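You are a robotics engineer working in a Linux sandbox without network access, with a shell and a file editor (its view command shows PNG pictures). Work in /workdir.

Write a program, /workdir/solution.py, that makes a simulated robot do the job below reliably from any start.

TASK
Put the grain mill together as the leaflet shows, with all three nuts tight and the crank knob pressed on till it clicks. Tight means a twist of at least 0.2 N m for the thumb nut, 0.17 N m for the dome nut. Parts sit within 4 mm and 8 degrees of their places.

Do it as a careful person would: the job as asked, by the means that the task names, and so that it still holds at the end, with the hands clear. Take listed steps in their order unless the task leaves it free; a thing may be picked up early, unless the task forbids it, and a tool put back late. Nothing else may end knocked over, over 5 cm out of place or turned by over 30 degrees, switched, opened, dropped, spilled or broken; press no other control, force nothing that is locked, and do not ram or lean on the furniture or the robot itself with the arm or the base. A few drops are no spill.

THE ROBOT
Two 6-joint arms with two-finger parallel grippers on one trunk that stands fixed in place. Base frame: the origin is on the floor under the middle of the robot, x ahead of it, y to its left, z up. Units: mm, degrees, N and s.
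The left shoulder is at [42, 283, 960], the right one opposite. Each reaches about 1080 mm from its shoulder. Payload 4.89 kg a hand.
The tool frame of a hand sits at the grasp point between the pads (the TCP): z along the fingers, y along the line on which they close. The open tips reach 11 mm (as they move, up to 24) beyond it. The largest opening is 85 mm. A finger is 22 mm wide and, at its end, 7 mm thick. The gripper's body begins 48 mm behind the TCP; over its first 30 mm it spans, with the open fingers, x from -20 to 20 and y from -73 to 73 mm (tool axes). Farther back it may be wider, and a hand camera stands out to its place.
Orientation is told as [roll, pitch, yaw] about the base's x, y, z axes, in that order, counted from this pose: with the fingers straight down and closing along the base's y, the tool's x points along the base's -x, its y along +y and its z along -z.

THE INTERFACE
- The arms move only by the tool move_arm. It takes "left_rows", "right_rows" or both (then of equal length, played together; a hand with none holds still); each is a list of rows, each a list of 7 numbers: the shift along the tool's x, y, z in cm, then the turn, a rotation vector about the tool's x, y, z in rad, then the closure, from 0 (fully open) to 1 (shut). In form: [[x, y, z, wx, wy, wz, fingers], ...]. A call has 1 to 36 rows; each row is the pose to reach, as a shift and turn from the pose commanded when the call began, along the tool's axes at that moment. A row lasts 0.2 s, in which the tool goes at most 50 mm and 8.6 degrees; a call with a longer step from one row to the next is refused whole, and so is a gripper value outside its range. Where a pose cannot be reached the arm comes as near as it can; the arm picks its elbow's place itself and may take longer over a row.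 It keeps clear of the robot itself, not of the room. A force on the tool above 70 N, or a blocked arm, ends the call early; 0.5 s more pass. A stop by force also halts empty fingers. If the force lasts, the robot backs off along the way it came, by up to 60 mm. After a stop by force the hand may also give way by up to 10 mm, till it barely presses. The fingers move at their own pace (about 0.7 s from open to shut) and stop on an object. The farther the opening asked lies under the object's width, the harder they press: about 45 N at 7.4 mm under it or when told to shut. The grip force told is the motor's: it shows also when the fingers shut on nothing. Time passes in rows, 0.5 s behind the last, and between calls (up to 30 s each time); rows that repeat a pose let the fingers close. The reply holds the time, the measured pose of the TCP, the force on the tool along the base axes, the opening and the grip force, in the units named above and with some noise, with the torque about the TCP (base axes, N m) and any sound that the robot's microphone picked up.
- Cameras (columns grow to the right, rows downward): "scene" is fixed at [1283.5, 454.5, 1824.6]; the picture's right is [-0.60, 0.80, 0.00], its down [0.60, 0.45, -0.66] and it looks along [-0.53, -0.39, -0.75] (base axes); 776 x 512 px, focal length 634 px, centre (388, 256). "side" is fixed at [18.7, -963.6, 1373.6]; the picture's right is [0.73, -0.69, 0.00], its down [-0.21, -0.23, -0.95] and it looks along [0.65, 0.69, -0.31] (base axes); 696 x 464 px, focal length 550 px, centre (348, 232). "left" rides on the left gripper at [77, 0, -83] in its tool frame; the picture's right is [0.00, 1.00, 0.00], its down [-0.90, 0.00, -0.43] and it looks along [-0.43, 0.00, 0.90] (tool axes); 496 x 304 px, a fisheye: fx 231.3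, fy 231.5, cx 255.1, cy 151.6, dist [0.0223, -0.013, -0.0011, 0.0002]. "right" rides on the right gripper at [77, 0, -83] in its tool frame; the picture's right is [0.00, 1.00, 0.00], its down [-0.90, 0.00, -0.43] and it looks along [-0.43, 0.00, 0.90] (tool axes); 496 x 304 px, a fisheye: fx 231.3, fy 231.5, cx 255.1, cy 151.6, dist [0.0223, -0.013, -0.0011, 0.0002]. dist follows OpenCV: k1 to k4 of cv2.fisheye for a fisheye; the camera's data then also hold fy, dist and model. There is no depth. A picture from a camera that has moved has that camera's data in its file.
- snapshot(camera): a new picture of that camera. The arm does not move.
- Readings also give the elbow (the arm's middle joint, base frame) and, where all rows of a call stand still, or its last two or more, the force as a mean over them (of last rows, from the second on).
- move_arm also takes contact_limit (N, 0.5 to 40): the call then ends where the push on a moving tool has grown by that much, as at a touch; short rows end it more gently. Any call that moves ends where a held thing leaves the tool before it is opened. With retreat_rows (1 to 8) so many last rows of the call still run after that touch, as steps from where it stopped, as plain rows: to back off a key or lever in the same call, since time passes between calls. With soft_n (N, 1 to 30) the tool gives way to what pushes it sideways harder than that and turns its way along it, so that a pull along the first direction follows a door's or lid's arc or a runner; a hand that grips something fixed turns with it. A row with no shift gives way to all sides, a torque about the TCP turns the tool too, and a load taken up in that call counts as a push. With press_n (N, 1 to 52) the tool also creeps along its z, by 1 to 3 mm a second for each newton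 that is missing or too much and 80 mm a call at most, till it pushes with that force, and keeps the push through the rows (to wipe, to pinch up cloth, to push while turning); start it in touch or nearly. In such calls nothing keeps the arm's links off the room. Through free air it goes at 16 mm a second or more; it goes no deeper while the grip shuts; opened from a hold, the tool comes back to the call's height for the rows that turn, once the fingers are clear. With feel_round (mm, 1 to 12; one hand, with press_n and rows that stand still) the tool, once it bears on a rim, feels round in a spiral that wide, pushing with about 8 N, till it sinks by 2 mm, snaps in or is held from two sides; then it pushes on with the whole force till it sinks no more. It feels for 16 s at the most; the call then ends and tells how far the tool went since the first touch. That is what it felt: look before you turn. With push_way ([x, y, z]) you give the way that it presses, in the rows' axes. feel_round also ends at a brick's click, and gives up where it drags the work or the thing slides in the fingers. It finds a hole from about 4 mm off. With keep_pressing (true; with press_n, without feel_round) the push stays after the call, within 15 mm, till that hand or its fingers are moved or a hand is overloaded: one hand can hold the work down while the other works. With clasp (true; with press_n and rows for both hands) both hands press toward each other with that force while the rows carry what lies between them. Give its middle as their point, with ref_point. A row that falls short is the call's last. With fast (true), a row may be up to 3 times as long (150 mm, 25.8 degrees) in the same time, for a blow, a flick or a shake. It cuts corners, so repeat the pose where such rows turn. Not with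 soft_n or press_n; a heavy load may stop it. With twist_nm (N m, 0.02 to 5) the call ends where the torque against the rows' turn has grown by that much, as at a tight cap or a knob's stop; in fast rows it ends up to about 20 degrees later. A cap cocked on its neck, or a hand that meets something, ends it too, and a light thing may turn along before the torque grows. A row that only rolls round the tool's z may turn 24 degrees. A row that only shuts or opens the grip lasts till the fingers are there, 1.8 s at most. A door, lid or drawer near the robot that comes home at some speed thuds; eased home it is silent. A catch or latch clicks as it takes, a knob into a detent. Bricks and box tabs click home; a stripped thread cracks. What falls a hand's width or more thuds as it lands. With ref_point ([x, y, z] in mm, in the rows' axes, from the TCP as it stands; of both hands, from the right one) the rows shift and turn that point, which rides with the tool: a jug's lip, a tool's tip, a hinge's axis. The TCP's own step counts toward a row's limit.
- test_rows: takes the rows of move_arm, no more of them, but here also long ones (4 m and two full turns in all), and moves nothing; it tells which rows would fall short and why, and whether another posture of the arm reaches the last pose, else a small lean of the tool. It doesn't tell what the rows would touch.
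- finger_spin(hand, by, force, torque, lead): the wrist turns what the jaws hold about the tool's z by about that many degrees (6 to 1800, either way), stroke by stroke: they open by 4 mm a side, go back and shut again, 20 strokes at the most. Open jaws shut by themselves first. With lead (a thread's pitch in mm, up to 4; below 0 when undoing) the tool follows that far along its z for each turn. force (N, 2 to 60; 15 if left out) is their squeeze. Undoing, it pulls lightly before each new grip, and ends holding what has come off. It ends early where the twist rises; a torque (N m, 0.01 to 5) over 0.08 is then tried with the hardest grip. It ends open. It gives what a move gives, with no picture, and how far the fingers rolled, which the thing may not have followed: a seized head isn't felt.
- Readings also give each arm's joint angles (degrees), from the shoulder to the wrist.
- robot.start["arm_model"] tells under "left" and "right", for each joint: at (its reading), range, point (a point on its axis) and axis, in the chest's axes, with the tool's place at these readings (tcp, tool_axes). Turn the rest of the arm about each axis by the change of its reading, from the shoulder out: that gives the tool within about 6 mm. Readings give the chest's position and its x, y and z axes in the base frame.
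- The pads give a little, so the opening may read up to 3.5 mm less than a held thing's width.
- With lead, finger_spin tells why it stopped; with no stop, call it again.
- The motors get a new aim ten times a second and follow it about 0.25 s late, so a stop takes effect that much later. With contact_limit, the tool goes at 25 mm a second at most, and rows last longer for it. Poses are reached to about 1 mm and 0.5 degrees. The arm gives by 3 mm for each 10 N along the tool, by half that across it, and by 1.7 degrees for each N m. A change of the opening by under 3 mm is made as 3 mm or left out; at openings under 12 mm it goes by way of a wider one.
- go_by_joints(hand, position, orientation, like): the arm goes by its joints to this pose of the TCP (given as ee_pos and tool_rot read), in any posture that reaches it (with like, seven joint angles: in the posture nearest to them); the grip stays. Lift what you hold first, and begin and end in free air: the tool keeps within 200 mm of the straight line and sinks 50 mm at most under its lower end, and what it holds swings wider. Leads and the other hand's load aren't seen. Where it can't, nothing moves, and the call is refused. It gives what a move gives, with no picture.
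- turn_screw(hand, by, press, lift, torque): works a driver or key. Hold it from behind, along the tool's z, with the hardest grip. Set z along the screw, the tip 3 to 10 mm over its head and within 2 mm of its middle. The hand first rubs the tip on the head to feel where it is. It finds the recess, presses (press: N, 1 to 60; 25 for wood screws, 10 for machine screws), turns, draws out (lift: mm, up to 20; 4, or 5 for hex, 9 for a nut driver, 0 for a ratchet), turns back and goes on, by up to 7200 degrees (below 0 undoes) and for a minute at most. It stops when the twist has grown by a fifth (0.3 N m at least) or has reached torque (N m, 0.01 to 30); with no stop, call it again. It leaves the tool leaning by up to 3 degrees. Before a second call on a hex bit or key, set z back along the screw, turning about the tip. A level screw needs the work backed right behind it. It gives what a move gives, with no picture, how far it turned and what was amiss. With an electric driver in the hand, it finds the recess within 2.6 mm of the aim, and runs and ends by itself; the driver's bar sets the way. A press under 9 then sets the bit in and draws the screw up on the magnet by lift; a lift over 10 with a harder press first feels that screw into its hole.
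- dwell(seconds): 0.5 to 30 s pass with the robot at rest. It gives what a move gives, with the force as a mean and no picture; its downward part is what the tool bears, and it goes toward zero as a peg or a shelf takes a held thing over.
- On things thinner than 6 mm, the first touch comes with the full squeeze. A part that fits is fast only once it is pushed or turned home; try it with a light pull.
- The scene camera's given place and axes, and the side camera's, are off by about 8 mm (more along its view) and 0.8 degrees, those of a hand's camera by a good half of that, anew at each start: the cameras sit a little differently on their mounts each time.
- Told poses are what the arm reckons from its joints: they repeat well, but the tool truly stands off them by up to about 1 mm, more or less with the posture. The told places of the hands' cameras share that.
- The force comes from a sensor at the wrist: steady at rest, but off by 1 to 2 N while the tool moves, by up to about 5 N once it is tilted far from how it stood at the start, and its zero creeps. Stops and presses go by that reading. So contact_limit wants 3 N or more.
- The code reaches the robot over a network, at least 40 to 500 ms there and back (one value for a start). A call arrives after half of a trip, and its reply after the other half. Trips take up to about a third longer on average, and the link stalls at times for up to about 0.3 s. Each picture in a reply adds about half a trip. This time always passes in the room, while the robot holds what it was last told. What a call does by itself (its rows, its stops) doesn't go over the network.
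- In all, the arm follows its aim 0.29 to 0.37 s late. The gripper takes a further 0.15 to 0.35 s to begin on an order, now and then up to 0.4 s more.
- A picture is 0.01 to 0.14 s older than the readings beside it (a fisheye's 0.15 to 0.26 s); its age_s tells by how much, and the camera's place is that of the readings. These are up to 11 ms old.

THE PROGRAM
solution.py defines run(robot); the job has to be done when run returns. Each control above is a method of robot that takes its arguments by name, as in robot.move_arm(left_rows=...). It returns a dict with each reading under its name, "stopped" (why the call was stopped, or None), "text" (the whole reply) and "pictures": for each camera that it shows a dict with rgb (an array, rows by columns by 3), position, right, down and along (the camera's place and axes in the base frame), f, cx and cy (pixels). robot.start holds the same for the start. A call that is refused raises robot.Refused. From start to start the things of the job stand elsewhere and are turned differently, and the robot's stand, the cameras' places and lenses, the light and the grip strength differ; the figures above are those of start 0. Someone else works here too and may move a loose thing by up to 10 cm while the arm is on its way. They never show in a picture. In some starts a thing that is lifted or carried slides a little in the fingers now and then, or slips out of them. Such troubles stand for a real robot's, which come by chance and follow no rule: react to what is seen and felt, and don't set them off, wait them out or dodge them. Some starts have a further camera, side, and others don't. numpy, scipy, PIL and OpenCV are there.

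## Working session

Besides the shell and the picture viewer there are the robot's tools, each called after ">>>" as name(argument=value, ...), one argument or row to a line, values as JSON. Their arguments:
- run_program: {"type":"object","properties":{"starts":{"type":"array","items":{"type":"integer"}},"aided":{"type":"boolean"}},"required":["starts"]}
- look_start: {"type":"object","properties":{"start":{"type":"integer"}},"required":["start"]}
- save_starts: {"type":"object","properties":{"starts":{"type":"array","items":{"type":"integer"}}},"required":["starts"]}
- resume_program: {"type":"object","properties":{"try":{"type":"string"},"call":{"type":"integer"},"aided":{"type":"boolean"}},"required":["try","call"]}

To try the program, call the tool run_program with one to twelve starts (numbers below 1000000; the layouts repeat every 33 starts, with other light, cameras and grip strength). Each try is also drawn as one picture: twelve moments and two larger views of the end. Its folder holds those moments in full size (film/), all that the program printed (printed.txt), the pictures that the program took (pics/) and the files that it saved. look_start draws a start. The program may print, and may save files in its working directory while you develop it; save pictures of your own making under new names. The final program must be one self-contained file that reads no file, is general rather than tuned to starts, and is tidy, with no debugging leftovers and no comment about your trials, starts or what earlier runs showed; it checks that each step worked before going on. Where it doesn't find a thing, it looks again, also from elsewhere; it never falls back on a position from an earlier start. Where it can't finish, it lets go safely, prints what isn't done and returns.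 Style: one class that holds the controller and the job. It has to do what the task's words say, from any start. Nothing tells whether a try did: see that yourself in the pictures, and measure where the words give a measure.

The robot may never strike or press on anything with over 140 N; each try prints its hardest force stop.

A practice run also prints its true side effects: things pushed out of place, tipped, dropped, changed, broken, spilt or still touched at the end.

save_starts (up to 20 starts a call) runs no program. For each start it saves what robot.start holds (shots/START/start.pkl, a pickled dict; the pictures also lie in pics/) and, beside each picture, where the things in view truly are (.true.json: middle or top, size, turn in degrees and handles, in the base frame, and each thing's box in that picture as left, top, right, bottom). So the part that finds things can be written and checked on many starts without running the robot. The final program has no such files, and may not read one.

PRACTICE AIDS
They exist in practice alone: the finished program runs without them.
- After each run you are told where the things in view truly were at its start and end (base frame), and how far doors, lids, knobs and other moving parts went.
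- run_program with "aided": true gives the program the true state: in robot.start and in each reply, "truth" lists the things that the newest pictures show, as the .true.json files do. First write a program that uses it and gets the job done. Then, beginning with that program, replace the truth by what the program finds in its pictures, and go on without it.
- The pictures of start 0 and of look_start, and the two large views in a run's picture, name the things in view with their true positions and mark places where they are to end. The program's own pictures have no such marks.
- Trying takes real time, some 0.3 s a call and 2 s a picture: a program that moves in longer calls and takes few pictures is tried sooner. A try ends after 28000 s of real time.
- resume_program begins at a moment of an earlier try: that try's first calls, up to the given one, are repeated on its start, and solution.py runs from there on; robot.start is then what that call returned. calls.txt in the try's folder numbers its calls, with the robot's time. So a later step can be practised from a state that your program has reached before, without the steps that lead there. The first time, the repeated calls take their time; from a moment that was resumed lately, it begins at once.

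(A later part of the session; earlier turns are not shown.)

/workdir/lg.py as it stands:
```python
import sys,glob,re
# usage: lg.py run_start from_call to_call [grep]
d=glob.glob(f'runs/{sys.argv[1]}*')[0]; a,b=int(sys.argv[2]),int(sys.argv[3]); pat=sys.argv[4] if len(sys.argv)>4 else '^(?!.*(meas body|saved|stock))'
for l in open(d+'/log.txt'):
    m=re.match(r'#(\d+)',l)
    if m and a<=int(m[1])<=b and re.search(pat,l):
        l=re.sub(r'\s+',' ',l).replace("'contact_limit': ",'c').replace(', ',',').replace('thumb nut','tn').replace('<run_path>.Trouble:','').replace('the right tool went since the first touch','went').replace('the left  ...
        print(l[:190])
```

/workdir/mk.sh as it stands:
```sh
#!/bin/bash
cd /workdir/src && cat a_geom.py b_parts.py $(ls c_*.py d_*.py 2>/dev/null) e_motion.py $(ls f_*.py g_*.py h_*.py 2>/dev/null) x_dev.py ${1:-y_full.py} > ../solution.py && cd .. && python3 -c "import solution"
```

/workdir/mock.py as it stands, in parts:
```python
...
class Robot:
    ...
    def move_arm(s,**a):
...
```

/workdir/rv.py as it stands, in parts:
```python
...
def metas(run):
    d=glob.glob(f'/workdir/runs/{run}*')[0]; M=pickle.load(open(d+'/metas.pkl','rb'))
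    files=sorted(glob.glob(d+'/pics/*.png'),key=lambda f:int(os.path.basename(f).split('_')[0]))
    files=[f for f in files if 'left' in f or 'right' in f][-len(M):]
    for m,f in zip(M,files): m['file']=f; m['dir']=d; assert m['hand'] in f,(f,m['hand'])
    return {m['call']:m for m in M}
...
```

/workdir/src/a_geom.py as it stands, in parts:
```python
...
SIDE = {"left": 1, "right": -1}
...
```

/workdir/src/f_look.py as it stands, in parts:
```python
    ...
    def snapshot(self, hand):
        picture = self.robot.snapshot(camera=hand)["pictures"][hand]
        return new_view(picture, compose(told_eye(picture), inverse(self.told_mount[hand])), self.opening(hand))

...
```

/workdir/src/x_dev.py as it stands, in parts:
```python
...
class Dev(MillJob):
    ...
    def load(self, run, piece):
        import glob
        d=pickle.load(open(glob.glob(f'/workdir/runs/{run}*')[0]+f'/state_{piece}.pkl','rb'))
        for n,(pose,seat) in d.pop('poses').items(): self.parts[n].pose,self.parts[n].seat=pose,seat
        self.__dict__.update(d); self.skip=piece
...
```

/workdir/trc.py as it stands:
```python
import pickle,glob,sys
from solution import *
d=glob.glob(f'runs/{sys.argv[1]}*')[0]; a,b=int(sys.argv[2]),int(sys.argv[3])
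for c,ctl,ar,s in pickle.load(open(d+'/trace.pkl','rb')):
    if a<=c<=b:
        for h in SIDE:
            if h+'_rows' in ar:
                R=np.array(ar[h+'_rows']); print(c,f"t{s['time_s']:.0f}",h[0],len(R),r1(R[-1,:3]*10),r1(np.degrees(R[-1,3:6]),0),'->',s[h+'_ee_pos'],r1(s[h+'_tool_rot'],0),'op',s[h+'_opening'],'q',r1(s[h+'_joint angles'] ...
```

View /workdir/runs/034_start121/film.png

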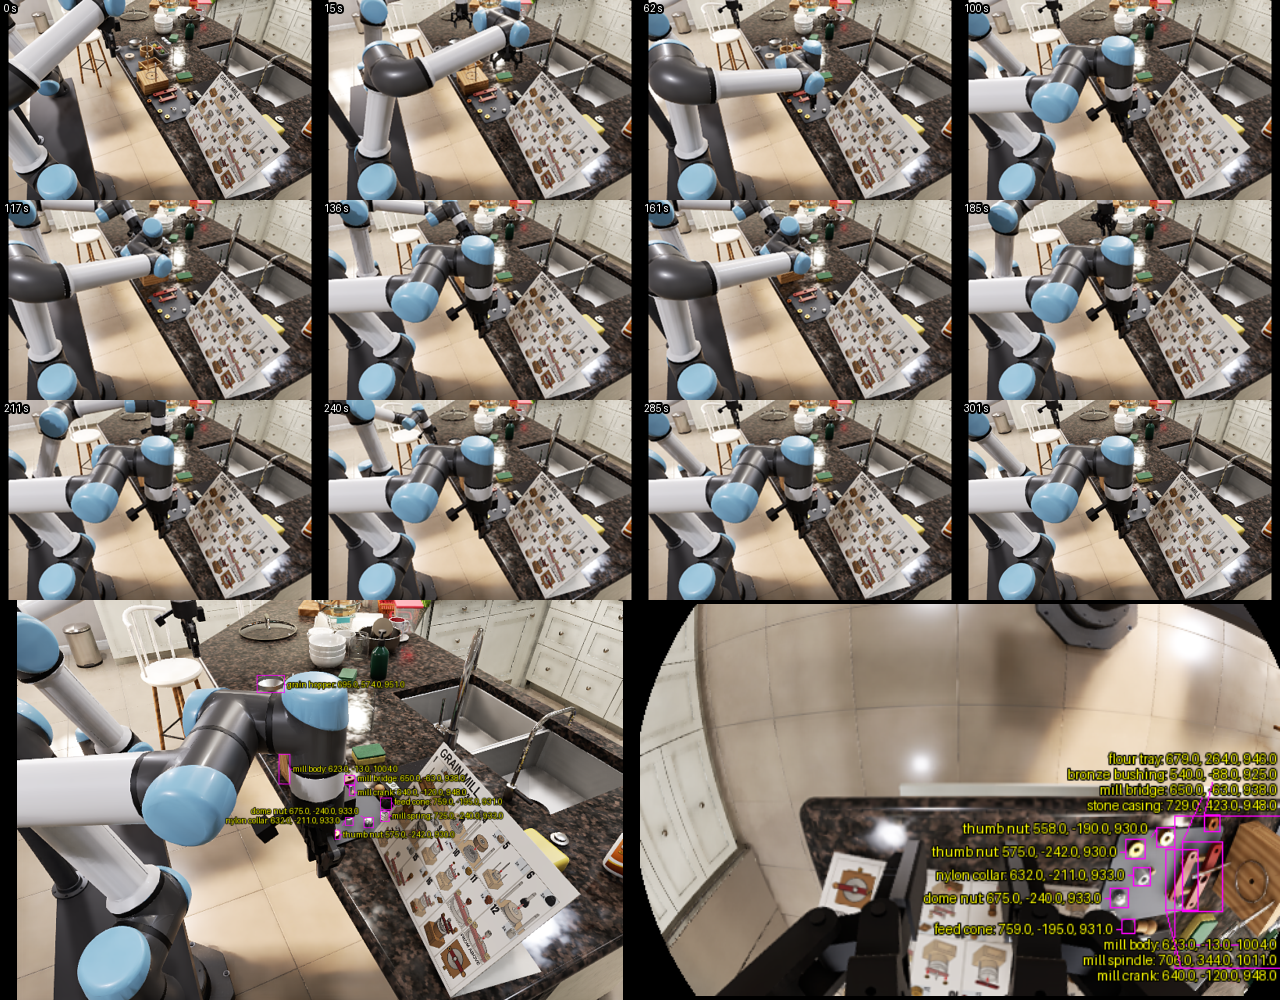

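```bash
cd /workdir && cat > /tmp/f.py <<'EOF'
import pickle,sys,glob
sys.path.insert(0,'/workdir')
for run,a,b in (('034_start121',32,51),('034_start107',32,50),('034_start113',44,50)):
  print(run)
  for c,ctl,ar,s in pickle.load(open(f'/workdir/runs/{run}/trace.pkl','rb')):
    if a<=c<=b and 'left_rows' in ar and 'right_rows' in ar:
        print(c,*[(s[h+'_force'],s[h+'_moment'],s[h+'_opening'],s[h+'_grasp_force']) for h in ('left','right')])
EOF
python3 /tmp/f.py; python3 - <<'EOF'
import cv2,numpy as np
d='/workdir/runs/034_start121/'
a=[cv2.imread(d+'pics/'+f) for f in ('037_left.png','052_left.png','055_left.png')]
b=[cv2.resize(cv2.imread(d+'film/'+f),(744,496)) for f in ('06_161s.png','07_185s.png')]
cv2.imwrite('/workdir/v.png',np.vstack([np.hstack(a),np.hstack(b)]))
EOF
```

```text
034_start121
32 ([-0.5, 1.2, 2.2], [0.07, -0.01, 0.0], 31.6, 0.1) ([-0.7, 0.4, 0.6], [-0.09, -0.01, -0.09], 32.5, 0.1)
33 ([-1.1, 1.4, 1.9], [0.09, 0.01, -0.02], 8.0, 41.8) ([1.1, -1.1, 0.9], [-0.06, -0.07, -0.11], 8.0, 41.4)
34 ([-0.4, 1.7, -3.0], [0.15, -0.06, 0.04], 8.0, 41.8) ([-0.7, -1.0, -4.5], [-0.12, 0.03, -0.11], 8.0, 42.0)
35 ([0.8, 2.3, -1.9], [0.17, -0.06, -0.16], 7.6, 41.7) ([-1.9, -1.3, -3.9], [-0.05, 0.04, -0.16], 8.0, 41.9)
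36 ([1.0, 2.7, 4.9], [0.14, -0.07, -0.03], 7.6, 41.6) ([-2.2, 3.9, 4.1], [0.01, 0.0, -0.08], 8.0, 42.2)
37 ([-0.5, 0.5, 2.6], [0.19, 0.01, 0.0], 32.0, 0.2) ([-1.1, 0.6, 0.1], [-0.06, -0.08, -0.13], 32.5, 0.0)
38 ([-0.9, 0.1, 2.1], [0.19, -0.09, 0.05], 32.0, 0.1) ([-0.8, 0.9, -0.1], [-0.07, -0.04, -0.14], 32.5, 0.0)
44 ([-0.9, 0.3, 2.1], [0.16, -0.07, 0.05], 32.0, 0.1) ([-0.8, 0.3, 0.3], [-0.04, -0.04, -0.1], 32.5, 0.0)
45 ([-0.7, 0.4, 1.7], [0.11, -0.05, 0.02], 32.0, 0.1) ([-1.0, 0.4, 0.3], [-0.05, -0.06, -0.12], 32.5, 0.0)
46 ([-1.5, -0.3, 2.4], [0.16, 0.02, 0.0], 8.0, 42.1) ([0.4, 0.1, 0.5], [-0.16, -0.1, -0.12], 8.0, 41.7)
47 ([-0.5, 2.3, -11.9], [-0.07, 0.37, 0.02], 7.6, 42.1) ([-0.5, -1.0, 5.0], [0.16, 0.64, -0.04], 8.4, 41.4)
48 ([-1.1, 1.8, -7.3], [0.35, -0.56, -0.21], 8.0, 41.3) ([0.6, -1.2, 1.9], [0.31, 0.6, -0.06], 8.8, 42.0)
49 ([2.3, -1.2, 21.8], [0.45, -1.08, -0.4], 11.2, 42.2) ([3.4, -5.0, 15.1], [0.24, 0.67, 0.22], 10.4, 42.1)
50 ([-0.5, 0.5, 1.5], [0.1, -0.04, 0.0], 32.0, 0.1) ([-0.8, 0.6, 0.4], [-0.08, -0.02, -0.11], 31.6, 0.0)
51 ([0.0, -0.3, 1.9], [0.21, 0.0, -0.03], 32.0, 0.1) ([-1.1, 0.9, 0.0], [-0.08, -0.06, -0.17], 31.6, 0.1)
034_start107
32 ([0.7, -1.2, 1.3], [0.18, 0.14, 0.02], 32.0, 0.0) ([0.9, 0.6, 2.5], [-0.24, 0.17, 0.07], 31.7, 0.1)
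33 ([0.7, -0.9, 1.2], [0.15, 0.1, 0.02], 7.9, 27.0) ([1.5, 0.1, 2.5], [-0.24, 0.16, 0.04], 7.9, 27.0)
34 ([0.4, 0.5, -4.9], [0.16, 0.12, -0.08], 7.9, 26.7) ([1.6, -0.4, -0.9], [-0.18, 0.26, 0.07], 7.9, 26.2)
35 ([-1.1, -0.2, -4.7], [0.1, 0.28, 0.0], 7.6, 27.1) ([3.4, -0.5, -0.6], [-0.18, 0.24, 0.18], 7.6, 26.9)
36 ([-3.0, -2.3, -0.8], [0.17, 0.19, 0.05], 7.6, 26.5) ([4.3, -0.6, 5.3], [-0.29, 0.19, 0.08], 7.6, 26.9)
37 ([0.8, -0.8, 1.0], [0.11, 0.14, 0.01], 32.3, 0.1) ([1.4, 0.9, 2.9], [-0.29, 0.23, 0.09], 32.0, 0.0)
38 ([0.6, -1.3, 0.7], [0.13, 0.08, 0.02], 32.3, 0.0) ([1.5, 1.1, 2.7], [-0.32, 0.25, 0.08], 32.0, 0.0)
44 ([0.4, -0.8, 1.3], [0.13, 0.11, 0.04], 32.3, 0.0) ([0.7, 1.0, 2.7], [-0.28, 0.17, 0.03], 32.0, 0.0)
45 ([0.9, -1.0, 1.0], [0.14, 0.14, 0.0], 32.3, 0.1) ([1.1, 1.3, 2.4], [-0.29, 0.19, 0.03], 32.0, 0.1)
46 ([2.5, -0.5, 1.5], [0.25, 0.18, 0.01], 7.9, 26.3) ([0.2, 1.4, 2.5], [-0.3, 0.16, 0.06], 7.9, 26.6)
47 ([3.2, -1.0, -4.4], [0.14, 0.09, -0.05], 7.9, 27.0) ([-0.9, 0.8, -2.1], [-0.23, 0.13, 0.09], 7.9, 26.6)
48 ([1.7, 0.3, -4.1], [0.17, 0.13, -0.02], 7.9, 27.2) ([-0.1, 0.1, -1.4], [-0.32, 0.11, 0.0], 7.9, 27.1)
49 ([0.8, -1.0, 3.5], [0.15, 0.09, 0.01], 7.9, 26.8) ([0.8, 1.6, 4.8], [-0.25, 0.08, 0.05], 7.9, 26.7)
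50 ([1.1, -0.9, 1.6], [0.18, 0.19, -0.03], 31.7, 0.0) ([0.5, 1.1, 2.3], [-0.26, 0.12, 0.01], 31.7, 0.0)
034_start113
44 ([-0.7, -0.5, 1.6], [0.13, -0.04, 0.05], 31.7, 0.1) ([1.0, -0.7, 1.9], [-0.07, 0.19, 0.11], 32.4, 0.1)
45 ([-0.9, -0.3, 1.3], [0.08, -0.07, 0.05], 31.7, 0.0) ([1.4, -0.8, 1.3], [-0.03, 0.21, 0.14], 32.4, 0.0)
46 ([0.8, 0.1, 1.6], [0.11, 0.0, 0.02], 7.9, 23.7) ([1.3, -0.6, 1.4], [-0.04, 0.19, 0.12], 7.9, 24.1)
47 ([1.8, -1.0, -3.4], [0.21, -0.04, 0.05], 7.9, 24.3) ([-1.2, -0.8, -2.9], [-0.08, 0.15, 0.15], 7.9, 24.2)
48 ([0.2, 0.9, -2.5], [0.24, -0.02, 0.07], 7.9, 23.8) ([0.3, -2.4, -3.1], [-0.09, 0.16, 0.15], 7.9, 23.8)
49 ([2.7, -0.1, 4.0], [0.17, 0.0, 0.0], 7.9, 24.0) ([4.3, -0.8, 3.1], [0.0, 0.16, 0.17], 7.9, 23.7)
50 ([-0.2, -0.4, 1.6], [0.12, 0.01, -0.01], 31.7, 0.0) ([1.4, -1.0, 1.3], [0.01, 0.22, 0.16], 31.7, 0.1)
```

View /workdir/v.png

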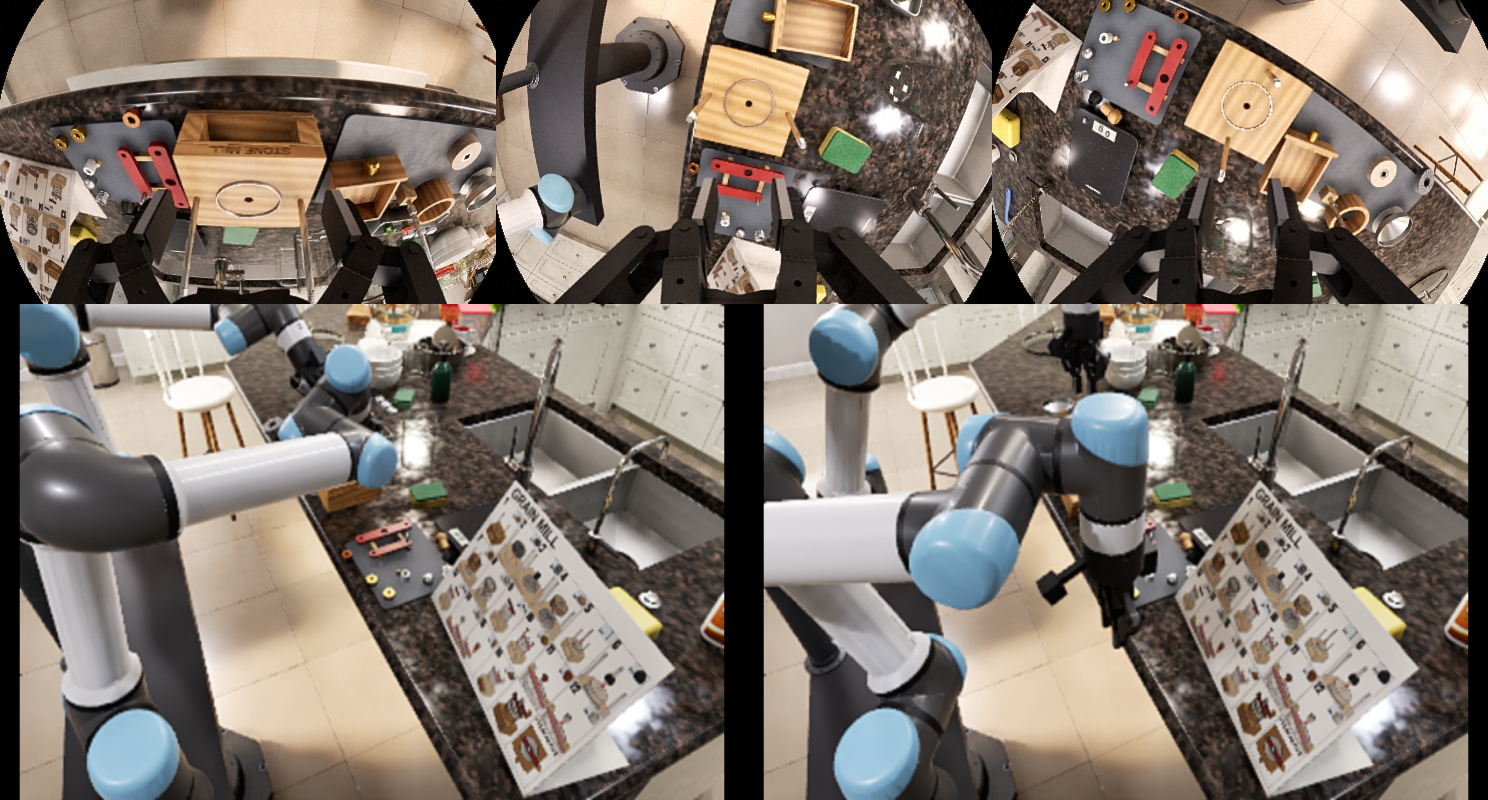

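```bash
cd /workdir && sed -n 40,62p runs/034_start121/calls.txt | cut -c1-150; cat > src/y_exp.py <<'EOF'
def run(robot):
    tr={c:a for c,ctl,a,s in pickle.load(open('/workdir/runs/034_start121/trace.pkl','rb'))}
    def show(tag):
        for h in SIDE:
            r=robot.snapshot(camera=h)
            print(tag,h,[t for t in (r['truth'] if isinstance(r['truth'],list) else r['truth']['things']) if t['name'] in('mill body',)])
    show('lifted')
    robot.move_arm(**tr[48]); show('carried')
    robot.move_arm(**tr[49]); show('down')
    robot.move_arm(**tr[50]); show('open')
EOF
./mk.sh y_exp.py
```

```text
40 139.3 s move_arm
41 139.5 s snapshot
42 144.2 s move_arm
43 144.4 s snapshot
44 148.9 s move_arm
45 152.5 s move_arm
46 154.2 s move_arm
47 157.4 s move_arm
48 161.4 s move_arm
49 168.6 s move_arm
50 171.2 s move_arm
51 172.9 s move_arm
52 176.7 s move_arm
53 179.9 s move_arm
54 180.0 s snapshot
55 184.8 s move_arm
56 184.9 s snapshot
57 190.3 s move_arm
58 190.4 s snapshot
59 193.4 s move_arm
60 193.5 s snapshot
61 198.4 s move_arm
62 198.5 s snapshot
```

>>> resume_program(
  try="034_start121",
  call=47,
  aided=true,
)

```text
start 121: the program ran to its end; ended at 173 s after 11 calls; force stops 0; side effects: none; picture: runs/035_start121/film.png
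truly, at the start (base frame, mm): mill body middle [618.0, 54.0, 1013.0], turned -92.0 degrees; bed stone middle [548.0, 580.0, 932.0], turned 139.0 degrees; mill spring middle [725.0, -240.0, 933.0], turned -90.0 degrees; runner stone middle [596.0, 427.0, 934.0], turned 27.0 degrees; mill spindle middle [706.0, 343.0, 1011.0], turned -92.0 degrees; feed cone middle [759.0, -195.0, 931.0], turned 105.0 degrees; stone casing middle [729.0, 423.0, 948.0], turned -97.0 degrees; grain hopper middle [695.0, 574.0, 951.0], turned -92.0 degrees; mill bridge middle [650.0, -63.0, 938.0], turned 0.0 degrees; bronze bushing middle [540.0, -88.0, 925.0], turned 118.0 degrees; nylon collar middle [632.0, -211.0, 933.0], turned -1.0 degrees; mill crank middle [640.0, -120.0, 948.0], turned 0.0 degrees; flour tray middle [675.0, 232.0, 946.0], turned -81.0 degrees; thumb nut middle [558.0, -190.0, 930.0], turned -79.0 degrees; thumb nut middle [575.0, -242.0, 930.0], turned -90.0 degrees; dome nut middle [675.0, -240.0, 933.0], turned -90.0 degrees
truly, at the end (base frame, mm): mill body middle [621.0, 107.0, 1035.0], turned 92.0 degrees; bed stone middle [548.0, 581.0, 932.0], turned 139.0 degrees; mill spring middle [725.0, -240.0, 933.0], turned -90.0 degrees; runner stone middle [596.0, 427.0, 934.0], turned 27.0 degrees; mill spindle middle [706.0, 344.0, 1011.0], turned -92.0 degrees; feed cone middle [759.0, -195.0, 931.0], turned 105.0 degrees; stone casing middle [729.0, 423.0, 948.0], turned -97.0 degrees; grain hopper middle [695.0, 574.0, 951.0], turned -92.0 degrees; mill bridge middle [650.0, -63.0, 938.0], turned 0.0 degrees; bronze bushing middle [540.0, -88.0, 925.0], turned 118.0 degrees; nylon collar middle [632.0, -211.0, 933.0], turned -1.0 degrees; mill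 crank middle [640.0, -120.0, 948.0], turned 0.0 degrees; flour tray middle [680.0, 262.0, 946.0], turned -85.0 degrees; thumb nut middle [558.0, -190.0, 930.0], turned -79.0 degrees; thumb nut middle [575.0, -242.0, 930.0], turned -90.0 degrees; dome nut middle [675.0, -240.0, 933.0], turned -90.0 degrees
lifted left [{'name': 'mill body', 'centre': [609.0, 89.0, 1068.0], 'size': [150.0, 150.0, 197.0], 'yaw': 179.0, 'tilt': 5, 'foot_top_z': [962.0, 1175.0]}]
lifted right [{'name': 'mill body', 'centre': [609.0, 89.0, 1068.0], 'size': [150.0, 150.0, 197.0], 'yaw': 179.0, 'tilt': 5, 'foot_top_z': [962.0, 1175.0]}]
carried left [{'name': 'mill body', 'centre': [616.0, 99.0, 1068.0], 'size': [150.0, 150.0, 197.0], 'yaw': 90.0, 'tilt': 8, 'foot_top_z': [960.0, 1176.0]}]
carried right [{'name': 'mill body', 'centre': [616.0, 98.0, 1068.0], 'size': [150.0, 150.0, 197.0], 'yaw': 90.0, 'tilt': 8, 'foot_top_z': [960.0, 1176.0]}]
down left [{'name': 'mill body', 'centre': [617.0, 109.0, 1037.0], 'size': [150.0, 150.0, 197.0], 'yaw': 92.0, 'tilt': 22, 'foot_top_z': [915.0, 1159.0]}]
down right [{'name': 'mill body', 'centre': [617.0, 109.0, 1037.0], 'size': [150.0, 150.0, 197.0], 'yaw': 92.0, 'tilt': 22, 'foot_top_z': [915.0, 1159.0]}]
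open left [{'name': 'mill body', 'centre': [621.0, 107.0, 1035.0], 'size': [150.0, 150.0, 197.0], 'yaw': 92.0, 'tilt': 23, 'foot_top_z': [915.0, 1155.0]}]
open right [{'name': 'mill body', 'centre': [621.0, 107.0, 1035.0], 'size': [150.0, 150.0, 197.0], 'yaw': 92.0, 'tilt': 23, 'foot_top_z': [915.0, 1155.0]}]
```

```bash
cd /workdir && python3 lg.py 034_start110 175 321 '^(?!.*(saved|stock|meas body))' | head -40; python3 - <<'EOF'
import sys; sys.path.insert(0,'/workdir')
from rv import *
M=metas('034_start110')
last=None
for c,m in M.items():
    if c>185 and 'hopper' in m['truth'] and m['truth']['hopper']!=last: last=m['truth']['hopper']; print(c,last)
EOF
python3 trc.py 034_start110 186 200 | cut -c1-220
```

```text
#176 t487 meas casing 2 0.60 [0.2,-0.6,-0.3] [-0.2,-0.3,0.0] err [1.1,-0.5,-0.3] tilt 0/0 yaw -30/87 
#176 t487 == 9 mount_part hopper cpu 118 
#180 t497 confirm hopper True 2 0.51 err [1.0,-0.5,0.6] tilt 0/0 yaw 0/-97 
#182 t502 plan plan_step left -2.7 cost 2.0 play 12 tilt 30 drop 0 err [1.0,-0.5,1.3] tilt 0/0 yaw 0/-97 
#183 t505 l {c8} [-509.3,40.9,82.5] F [-0.6,0.1,0.2] Mz -0.01 op 18.9 0.0 q 5 
#187 t514 gauge [0.0,-0.0,0.0] [0.1,0.4,-0.0] 0.13 err [10.0,6.6,19.4] tilt 1/17 yaw -30/-141 
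#187 t514 meas casing focus 1 0.53 [-0.6,-0.3,-0.0] [0.0,-0.0,0.0] err [0.7,-0.5,0.0] tilt 0/0 yaw -30/87 
#189 t519 gauge SLID [-1.4,-6.5,10.2] [7.2,-11.5,-5.6] 0.37 err [-2.7,-0.7,1.4] tilt 15/15 yaw -29/-148 
#189 t519 meas casing focus 2 0.53 [-0.6,0.3,-0.0] [-0.0,-0.0,-0.0] err [0.9,-0.9,-0.0] tilt 0/0 yaw -30/87 
#191 t526 l {c5} [43.7,-30.4,267.8] F [-0.2,0.2,0.7] Mz -0.01 op 0.0 26.9 q -1 STOP 12 (left hand): the held thing left the tool 
#191 t526 !!!! CLEAR  the hopper slipped out of the fingers 
#199 t550 HUNT hopper 0 
#207 t568 HUNT hopper 1 
#234 t632 HUNT hopper 2 
#234 t632 !!!! CLEAR  the hopper was not found 
#242 t686 HUNT hopper 0 
#250 t705 HUNT hopper 1 
#277 t768 HUNT hopper 2 
#277 t768 !!!! CLEAR  the hopper was not found 
#285 t823 HUNT hopper 0 
#293 t841 HUNT hopper 1 
#320 t904 HUNT hopper 2 
#320 t904 !!!! CLEAR  the hopper was not found 
#321 t938 !!!! CLEAR NoneType: None 
187 {'name': 'grain hopper', 'centre': [776.0, -125.0, 1130.0], 'size': [108.0, 108.0, 57.0], 'yaw': -141.0, 'tilt': 17, 'foot_top_z': [1084.0, 1177.0]}
189 {'name': 'grain hopper', 'centre': [724.0, -91.0, 1181.0], 'size': [108.0, 108.0, 57.0], 'yaw': -148.0, 'tilt': 15, 'foot_top_z': [1139.0, 1223.0]}
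194 {'name': 'grain hopper', 'centre': [841.0, -33.0, 968.0], 'size': [108.0, 108.0, 57.0], 'yaw': 99.0, 'tilt': 56, 'foot_top_z': [903.0, 1034.0]}
186 t514 l 22 [75.9, -561.6, -227.3] [23.0, -0.0, 41.0] -> [753.8, -161.1, 1194.3] [-0.0, -30.0, -30.0] op 4.1 q [32.0, 47.0, 0.0, 27.0, 104.0, 91.0, 2.0]  
188 t519 l 9 [46.4, -0.8, -71.5] [0.0, -0.0, 0.0] -> [685.7, -125.0, 1234.9] [0.0, -31.0, -30.0] op 4.1 q [32.0, 32.0, 0.0, 48.0, 110.0, 91.0, 1.0]  
190 t523 l 5 [-3.5, -0.2, 0.1] [-7.0, 12.0, 5.0] -> [689.1, -126.9, 1235.4] [9.0, -18.0, -35.0] op 4.4 q [34.0, 47.0, 0.0, 16.0, 81.0, 99.0, -1.0]  
191 t526 l 36 [39.1, -19.1, 117.6] [-0.0, 0.0, -0.0] -> [689.7, -125.1, 1182.8] [9.0, -18.0, -35.0] op 0.0 q [34.0, 41.0, 0.0, 35.0, 94.0, 99.0, -1.0] stopped in row 12 (left hand): the held thing left the tool; the comm
192 t530 l 18 [545.6, 374.1, -115.8] [4.0, 20.0, -33.0] -> [420.5, 489.8, 1179.8] [0.0, 0.0, -0.0] op 0.0 q [-32.0, -20.0, 0.0, 101.0, 81.0, 90.0, -33.0]  
193 t536 r 22 [-377.7, 350.8, 114.8] [-18.0, -14.0, -104.0] -> [795.3, -137.4, 1064.9] [0.0, -20.0, 105.0] op 38.1 q [5.0, 41.0, 0.0, 46.0, 84.0, 70.0, -100.0]  
195 t542 r 23 [-180.6, 66.0, 84.1] [67.0, 11.0, 147.0] -> [680.8, 37.2, 1048.1] [-10.0, -27.0, -53.0] op 38.1 q [35.0, 49.0, 0.0, 35.0, 73.0, 117.0, 93.0]  
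196 t544 r 7 [23.4, -0.1, -9.9] [1.0, -6.0, 19.0] -> [666.5, 58.5, 1046.3] [0.0, -35.0, -75.0] op 38.1 q [38.0, 54.0, 0.0, 28.0, 67.0, 122.0, 117.0]  
198 t550 r 27 [-219.6, -71.9, 153.8] [-86.0, 0.0, -123.0] -> [666.9, -218.8, 1045.5] [0.0, -35.0, 75.0] op 38.1 q [-7.0, 13.0, 0.0, 98.0, 116.0, 55.0, -80.0]  
200 t555 r 11 [-94.5, -95.7, 5.7] [-7.0, 15.0, -13.0] -> [780.3, -165.8, 1095.6] [0.0, -20.0, 90.0] op 38.1 q [3.0, 34.0, 0.0, 55.0, 90.0, 70.0, -87.0]  
```

```bash
cd /workdir && python3 lg.py 034_start107 215 345 '^(?!.*(saved|stock|meas body [0-9]))' | head -70; echo; python3 lg.py 034_start113 225 290 '^(?!.*(saved|stock|meas body [0-9]))' | head -40
```

```text
#215 t616 plan plan_step right -3.7 cost 2.0 play 14 tilt 30 drop 0 err [-0.4,-0.1,0.9] tilt 0/0 yaw 180/0 
#216 t619 r {c8} [148.5,36.9,43.8] F [-0.5,0.6,0.7] Mz -0.03 op 38.9 0.0 q 15 
#220 t629 gauge [0.3,-0.1,0.4] [0.2,0.3,0.1] 0.35 err [0.4,-0.5,0.8] tilt 0/1 yaw 90/90 
#220 t629 meas body focus 1 0.48 [0.1,0.1,0.0] [-0.0,0.0,-0.0] err [0.2,1.7,0.5] tilt 0/0 yaw -90/90 
#222 t633 gauge [0.3,-0.1,0.4] [0.4,0.3,0.5] 0.35 err [0.2,-0.2,1.2] tilt 0/0 yaw 90/91 
#222 t633 meas body 2 0.60 [2.2,0.2,0.0] [0.0,-0.0,-0.0] err [0.3,-0.4,0.5] tilt 0/0 yaw -90/90 
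#222 t633 meas body 2 0.60 [2.3,0.2,0.0] [0.0,-0.0,-0.0] err [0.3,-0.5,0.5] tilt 0/0 yaw -90/90 
#222 t633 meas body 2 0.49 [-6.1,0.5,0.0] [0.0,-0.0,0.0] err [0.6,7.8,0.5] tilt 0/0 yaw -90/90 
#222 t633 meas body 2 0.23 [-3.4,1.4,0.0] [0.0,-0.0,-6.4] err [1.5,5.2,0.5] tilt 0/0 yaw -96/90 
#222 t633 meas body 2 0.26 [-3.5,0.4,0.0] [0.0,-0.0,4.4] err [0.5,5.3,0.5] tilt 0/0 yaw -85/90 
#222 t633 meas body focus 2 0.69 [0.0,-0.1,0.0] [0.0,-0.0,0.0] err [0.2,-0.5,0.5] tilt 0/0 yaw -90/90 
#224 t642 r {c5} [0.1,-0.4,178.3] F [0.9,0.4,1.9] Mz 0.07 op 26.1 26.9 q -74 STOP 27 (right) 
#229 t651 meas body 2 0.57 [-0.5,-0.0,0.0] [-0.0,0.0,0.2] err [0.3,0.0,0.5] tilt 0/0 yaw -89/90 
#229 t651 meas body 2 0.57 [-0.5,-0.0,0.0] [-0.0,0.0,0.2] err [0.3,0.0,0.5] tilt 0/0 yaw -89/90 
#229 t651 meas body 2 0.57 [-0.5,-0.0,0.0] [-0.0,0.0,0.2] err [0.3,0.0,0.5] tilt 0/0 yaw -89/90 
#229 t651 meas body 2 0.36 [0.2,-3.6,0.0] [-0.0,-0.0,-2.8] err [-3.3,-0.7,0.5] tilt 0/0 yaw -93/90 
#229 t651 meas body 2 0.57 [-0.5,-0.0,0.0] [-0.0,0.0,0.2] err [0.3,0.0,0.5] tilt 0/0 yaw -89/90 
#229 t651 meas bridge 2 0.54 [0.4,-0.2,3.2] [-2.2,-4.6,0.6] err [0.3,-0.0,-0.8] tilt 5/4 yaw 91/91 
#233 t659 meas body 2 0.63 [-0.4,-0.6,0.0] [-0.0,0.0,-0.3] err [-0.4,0.4,0.5] tilt 0/0 yaw -90/90 
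#233 t659 meas bridge 4 0.55 [0.2,-0.8,3.2] [-2.5,-4.3,0.7] err [0.2,0.1,-0.8] tilt 5/4 yaw 91/91 
#233 t659 meas bridge 4 0.54 [0.2,-0.8,3.3] [-2.6,-4.4,0.8] err [0.2,0.2,-0.8] tilt 5/4 yaw 91/91 
#233 t659 meas bridge 4 0.54 [0.2,-0.8,3.3] [-2.5,-4.4,0.8] err [0.2,0.2,-0.7] tilt 5/4 yaw 91/91 
#233 t659 meas bridge 4 0.31 [-0.4,-0.6,13.0] [-2.7,-3.5,0.2] err [-0.0,-0.4,9.0] tilt 4/4 yaw 90/91 
#233 t659 meas bridge 4 0.20 [0.1,0.3,19.6] [-1.5,2.8,0.1] err [-0.8,0.7,15.6] tilt 3/4 yaw 90/91 
#233 t659 !!!! CLEAR  the bridge is not in its seat 
#242 t683 plan plan_step left -2.3 cost 1.0 play 14 tilt 11 drop 0 err [0.2,0.1,-0.8] tilt 5/4 yaw 91/91 
#243 t686 l {c8} [-32.4,-0.7,207.9] F [-0.2,-0.5,0.5] Mz 0.03 op 39.9 0.2 q -74 
#247 t694 gauge [0.2,-0.2,0.2] [-0.1,-0.4,0.1] 0.50 err [0.7,0.9,-1.2] tilt 1/2 yaw -90/90 
#247 t694 meas body focus 1 0.00 [0.0,0.0,0.0] [0.0,0.0,0.0] err [-0.4,0.4,0.5] tilt 0/0 yaw -90/90 
#249 t698 gauge [0.2,-0.1,0.3] [0.1,-0.6,0.2] 0.41 err [1.2,0.5,-1.1] tilt 21/21 yaw -75/105 
#249 t698 meas body 2 0.48 [-1.0,1.2,-0.0] [0.0,-0.0,0.4] err [0.8,1.4,0.5] tilt 0/0 yaw -89/90 
#249 t698 meas body 2 0.48 [-1.0,1.2,-0.0] [0.0,-0.0,0.5] err [0.8,1.4,0.5] tilt 0/0 yaw -89/90 
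#249 t698 meas body 2 0.21 [18.3,2.4,-0.0] [0.0,-0.0,-6.0] err [2.2,-17.9,0.5] tilt 0/0 yaw -96/90 
#249 t698 meas body 2 0.48 [-1.0,1.2,-0.0] [0.0,-0.0,0.5] err [0.8,1.4,0.5] tilt 0/0 yaw -89/90 
#249 t698 meas body 2 0.47 [-1.0,1.3,-0.0] [0.0,-0.0,0.4] err [0.9,1.3,0.5] tilt 0/0 yaw -89/90 
#249 t698 meas body focus 2 0.40 [-0.6,-0.2,-0.0] [-0.0,-0.0,0.0] err [0.6,2.0,0.5] tilt 0/0 yaw -89/90 
#251 t702 gauge [0.2,-0.1,0.2] [0.1,-0.5,0.4] 0.46 err [0.5,0.6,-0.5] tilt 0/2 yaw -90/91 
#251 t702 meas body 3 0.62 [-0.4,-0.3,-0.0] [0.0,0.0,-0.1] err [0.5,1.8,0.5] tilt 0/0 yaw -89/90 
#251 t702 meas body focus 3 0.50 [-0.4,-0.1,-0.0] [-0.0,-0.0,0.0] err [0.4,2.2,0.5] tilt 0/0 yaw -89/90 
#252 t708 l {c5} [0.6,0.4,194.9] F [-0.3,-3.4,-0.6] Mz -0.04 op 26.1 26.6 q -75 STOP 21 (left) 
#253 t712 l {'press_n': 3.0} [0.7,0.5,187.6] F [-0.2,-4.4,0.4] Mz -0.08 op 26.1 27.0 q -75 
#254 t713 l {c5} [0.6,0.1,182.1] F [-0.7,-3.2,0.5] Mz -0.08 op 26.1 26.8 q -75 STOP 4 (left) 
#255 t716 l {'press_n': 6.5} [0.5,0.2,182.0] F [0.8,-5.4,6.1] Mz -0.04 op 26.1 27.0 q -75 
#260 t725 meas body 2 0.64 [-0.2,-0.4,0.0] [0.0,0.0,-0.0] err [0.2,2.0,0.5] tilt 0/0 yaw -89/90 
#260 t725 meas bridge 2 0.44 [1.4,1.7,3.4] [7.2,-3.2,0.7] err [1.2,-0.1,-4.6] tilt 8/0 yaw -89/91 
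#264 t732 meas body 2 0.60 [-0.1,0.7,0.0] [-0.0,-0.0,-0.3] err [0.9,2.1,0.5] tilt 0/0 yaw -90/90 
#264 t732 meas body 2 0.60 [-0.1,0.7,0.0] [-0.0,-0.0,-0.3] err [0.9,2.1,0.5] tilt 0/0 yaw -90/90 
#264 t732 meas body 2 0.60 [-0.1,0.7,0.0] [-0.0,-0.0,-0.3] err [0.9,2.1,0.5] tilt 0/0 yaw -90/90 
#264 t732 meas body 2 0.51 [-0.3,-3.5,0.0] [-0.0,-0.0,-0.1] err [-3.4,2.2,0.5] tilt 0/0 yaw -90/90 
#264 t732 meas body 2 0.60 [-0.1,0.7,0.0] [-0.0,-0.0,-0.3] err [0.9,2.1,0.5] tilt 0/0 yaw -90/90 
#264 t732 meas bridge 4 0.35 [0.4,3.3,4.9] [24.8,-0.1,0.8] err [2.0,0.7,-3.6] tilt 25/0 yaw -89/91 
#264 t732 meas bridge 4 0.53 [-0.6,-0.2,7.8] [1.2,-0.3,0.4] err [0.6,1.7,-0.2] tilt 1/0 yaw -90/91 
#264 t732 meas bridge 4 0.53 [-0.6,-0.2,7.8] [1.2,-0.3,0.4] err [0.6,1.7,-0.2] tilt 1/0 yaw -89/91 
#264 t732 meas bridge 4 0.34 [-1.2,-0.6,16.2] [-5.6,-0.8,-0.3] err [0.7,2.3,8.2] tilt 6/0 yaw -90/91 
#264 t732 meas bridge 4 0.31 [-0.6,-1.5,18.8] [1.2,0.3,0.7] err [-0.7,1.6,10.8] tilt 1/0 yaw -89/91 
#264 t732 !!!! CLEAR  the bridge is not in its seat 
#274 t763 plan plan_step right -2.3 cost 1.0 play 14 tilt 15 drop 0 err [0.6,1.7,-0.2] tilt 1/0 yaw -89/91 
#275 t766 r {c8} [33.2,-1.2,209.5] F [0.7,0.0,0.4] Mz 0.03 op 39.6 0.0 q -71 
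#279 t774 gauge [0.1,-0.0,0.2] [0.1,-0.3,0.2] 0.39 err [0.8,2.0,0.1] tilt 0/1 yaw 90/90 
#279 t774 meas body focus 1 0.00 [0.0,0.0,0.0] [0.0,0.0,0.0] err [0.9,2.1,0.5] tilt 0/0 yaw -90/90 
#281 t778 gauge [0.2,-0.1,0.3] [-0.1,-0.7,0.2] 0.39 err [1.1,1.7,0.5] tilt 21/20 yaw 75/75 
#281 t778 meas body 2 0.57 [1.7,-0.5,-0.0] [0.0,0.0,-0.1] err [0.4,0.4,0.5] tilt 0/0 yaw -90/90 
#281 t778 meas body 2 0.57 [1.7,-0.5,-0.0] [0.0,0.0,-0.1] err [0.4,0.4,0.5] tilt 0/0 yaw -90/90 
#281 t778 meas body 2 0.57 [1.7,-0.5,-0.0] [0.0,0.0,-0.1] err [0.4,0.4,0.5] tilt 0/0 yaw -90/90 
#281 t778 meas body 2 0.20 [-21.3,-12.7,0.0] [0.0,-0.0,11.1] err [-11.9,23.3,0.5] tilt 0/0 yaw -79/90 
#281 t778 meas body 2 0.58 [1.7,-0.5,-0.0] [0.0,0.0,-0.1] err [0.4,0.4,0.5] tilt 0/0 yaw -90/90 
#281 t778 meas body focus 2 0.52 [0.6,-0.4,-0.0] [0.0,0.0,-0.0] err [-0.0,-0.2,0.5] tilt 0/0 yaw -90/90 
#283 t782 gauge [0.1,-0.0,0.2] [0.1,-0.3,0.1] 0.34 err [0.4,2.1,-0.4] tilt 1/1 yaw 90/90 
#283 t782 meas body 3 0.60 [0.1,0.1,-0.0] [0.0,-0.0,-0.0] err [0.5,0.3,0.5] tilt 0/0 yaw -90/90 
#283 t782 meas body 3 0.60 [0.1,0.1,-0.0] [0.0,-0.0,-0.0] err [0.5,0.3,0.5] tilt 0/0 yaw -90/90 

#226 t596 r {c5} [-0.1,-0.7,198.1] F [1.7,0.0,4.4] Mz 0.19 op 25.9 23.8 q -73 STOP 19 (right) 
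#227 t599 r {'press_n': 5.1} [2.0,-0.3,197.6] F [2.8,-2.4,4.9] Mz 0.14 op 25.9 23.5 q -74 
#228 t604 r {'press_n': 5.1} [2.5,0.3,195.4] F [2.3,-4.2,2.5] Mz 0.11 op 25.9 24.0 q -74 
#229 t606 r {c5} [2.3,0.3,183.9] F [1.8,0.4,3.2] Mz 0.19 op 25.9 23.6 q -74 STOP 6 (right) 
#230 t608 r {'press_n': 8.6} [2.3,0.3,183.9] F [2.0,0.5,6.9] Mz 0.19 op 25.9 23.0 q -74 
#235 t618 meas body 2 0.70 [-0.3,-0.1,-0.0] [-0.0,0.0,-0.0] err [-0.5,0.2,0.5] tilt 0/0 yaw -90/90 
#235 t618 meas bridge 2 0.45 [1.6,-1.4,5.7] [-11.0,-0.9,0.2] err [-0.1,0.7,-2.4] tilt 11/0 yaw 90/90 
#239 t624 meas body 2 0.72 [-0.2,0.1,0.0] [0.0,-0.0,0.0] err [-0.4,0.3,0.5] tilt 0/0 yaw -90/90 
#239 t624 meas bridge 4 0.40 [1.4,-2.8,5.8] [-27.8,0.1,-0.0] err [0.0,0.7,-2.8] tilt 28/0 yaw 90/90 
#239 t624 meas bridge 4 0.63 [0.5,-0.0,7.3] [-0.5,-0.4,0.3] err [-0.5,-0.2,-0.7] tilt 1/0 yaw 90/90 
#239 t624 meas bridge 4 0.63 [0.5,-0.0,7.3] [-0.6,-0.3,0.3] err [-0.5,-0.2,-0.7] tilt 1/0 yaw 90/90 
#239 t624 meas bridge 4 0.35 [-0.1,1.3,15.4] [11.2,0.5,-0.5] err [-0.8,-0.8,7.4] tilt 11/0 yaw 89/90 
#239 t624 meas bridge 4 0.31 [-0.7,2.6,20.9] [-1.6,-3.1,1.9] err [-3.1,-1.6,12.9] tilt 3/0 yaw 92/90 
#239 t624 !!!! CLEAR  the bridge is not in its seat 
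#249 t652 plan plan_step right -2.2 cost 1.0 play 14 tilt 15 drop 0 err [-0.5,-0.2,-0.7] tilt 1/0 yaw 90/90 
#250 t654 r {c8} [33.7,-0.6,208.9] F [1.4,-1.0,1.0] Mz 0.04 op 40.3 0.0 q -69 
#254 t661 gauge [0.1,-0.1,0.0] [0.2,-0.2,0.7] 0.55 err [-0.9,-0.7,-0.1] tilt 0/0 yaw -91/89 
#254 t661 meas body focus 1 0.00 [0.0,0.0,0.0] [0.0,0.0,0.0] err [-0.4,0.3,0.5] tilt 0/0 yaw -90/90 
#256 t665 gauge [0.0,-0.1,0.0] [0.1,0.0,0.6] 0.57 err [-0.6,-0.9,-1.0] tilt 20/19 yaw -106/75 
#256 t665 meas body 2 0.67 [0.7,-0.2,0.0] [-0.0,0.0,-0.0] err [-0.7,-0.4,0.5] tilt 0/0 yaw -90/90 
#256 t665 meas body focus 2 0.36 [-0.2,0.1,0.0] [-0.0,-0.0,0.0] err [-0.5,-0.2,0.5] tilt 0/0 yaw -90/90 
#258 t668 gauge [0.1,-0.0,0.1] [0.0,-0.2,0.4] 0.52 err [-0.4,-1.3,0.1] tilt 0/1 yaw -90/90 
#258 t668 meas body 3 0.73 [-0.3,0.3,-0.0] [0.0,0.0,-0.0] err [-0.4,-0.1,0.5] tilt 0/0 yaw -90/90 
#258 t668 meas body focus 3 0.50 [-0.0,-0.0,0.0] [0.0,-0.0,-0.0] err [-0.4,-0.0,0.5] tilt 0/0 yaw -90/90 
#259 t676 r {c5} [-0.5,0.1,174.6] F [0.7,-0.6,1.3] Mz 0.02 op 25.9 23.7 q -69 STOP 30 (right) 
#264 t684 meas body 2 0.71 [-0.1,-0.3,0.0] [0.0,-0.0,-0.1] err [-0.7,0.0,0.5] tilt 0/0 yaw -90/90 
#264 t684 meas bridge 2 0.60 [0.2,-0.2,-0.2] [0.0,0.3,0.3] err [-0.9,-1.2,-0.2] tilt 0/0 yaw -90/90 
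#264 t684 == 11 mount_thumb_nut first tn False cpu 115 
#268 t692 confirm first tn True 2 0.31 err [-0.3,0.1,0.4] tilt 43/43 yaw -16/24 
#270 t698 plan plan_step right -7.5 cost 1.7 play 14 tilt 18 drop 0 err [0.1,0.1,-0.1] tilt 43/43 yaw -16/24 
#271 t701 r {c8} [139.5,104.6,30.9] F [0.5,0.9,1.1] Mz 0.06 op 39.2 0.0 q 13 
#275 t707 gauge [-0.2,0.0,-0.2] [-0.2,0.4,0.1] 0.57 err [-0.4,0.5,-0.7] tilt 0/1 yaw 14/33 
#275 t707 meas body 1 0.65 [-0.3,0.3,0.0] [-0.0,-0.0,0.0] err [-0.3,0.3,0.5] tilt 0/0 yaw -90/90 
#275 t707 meas body focus 1 0.43 [0.3,-0.7,-0.0] [0.0,0.0,-0.0] err [-1.1,0.0,0.5] tilt 0/0 yaw -90/90 
#277 t710 gauge [-0.2,0.1,-0.2] [-0.1,0.3,0.0] 0.59 err [0.2,0.2,-0.1] tilt 0/1 yaw 15/33 
#277 t710 meas body 2 0.69 [-0.0,-0.1,-0.0] [-0.0,-0.0,-0.0] err [-0.5,0.4,0.5] tilt 0/0 yaw -90/90 
#277 t710 meas body focus 2 0.41 [-0.1,0.2,0.0] [-0.0,-0.0,0.0] err [-0.3,0.4,0.5] tilt 0/0 yaw -90/90 
#279 t716 r {c5} [62.4,0.3,192.5] F [0.5,-0.8,0.1] Mz 0.13 op 25.9 23.7 q 9 STOP 13 (right) 
#282 t720 caught True 2.1 of 5.0 dF [-7.4,-7.3,0.6] 
#287 t728 meas body 2 0.77 [1.0,-0.2,-0.0] [0.0,0.0,-0.3] err [-0.7,-0.7,0.5] tilt 0/0 yaw -91/89 
```

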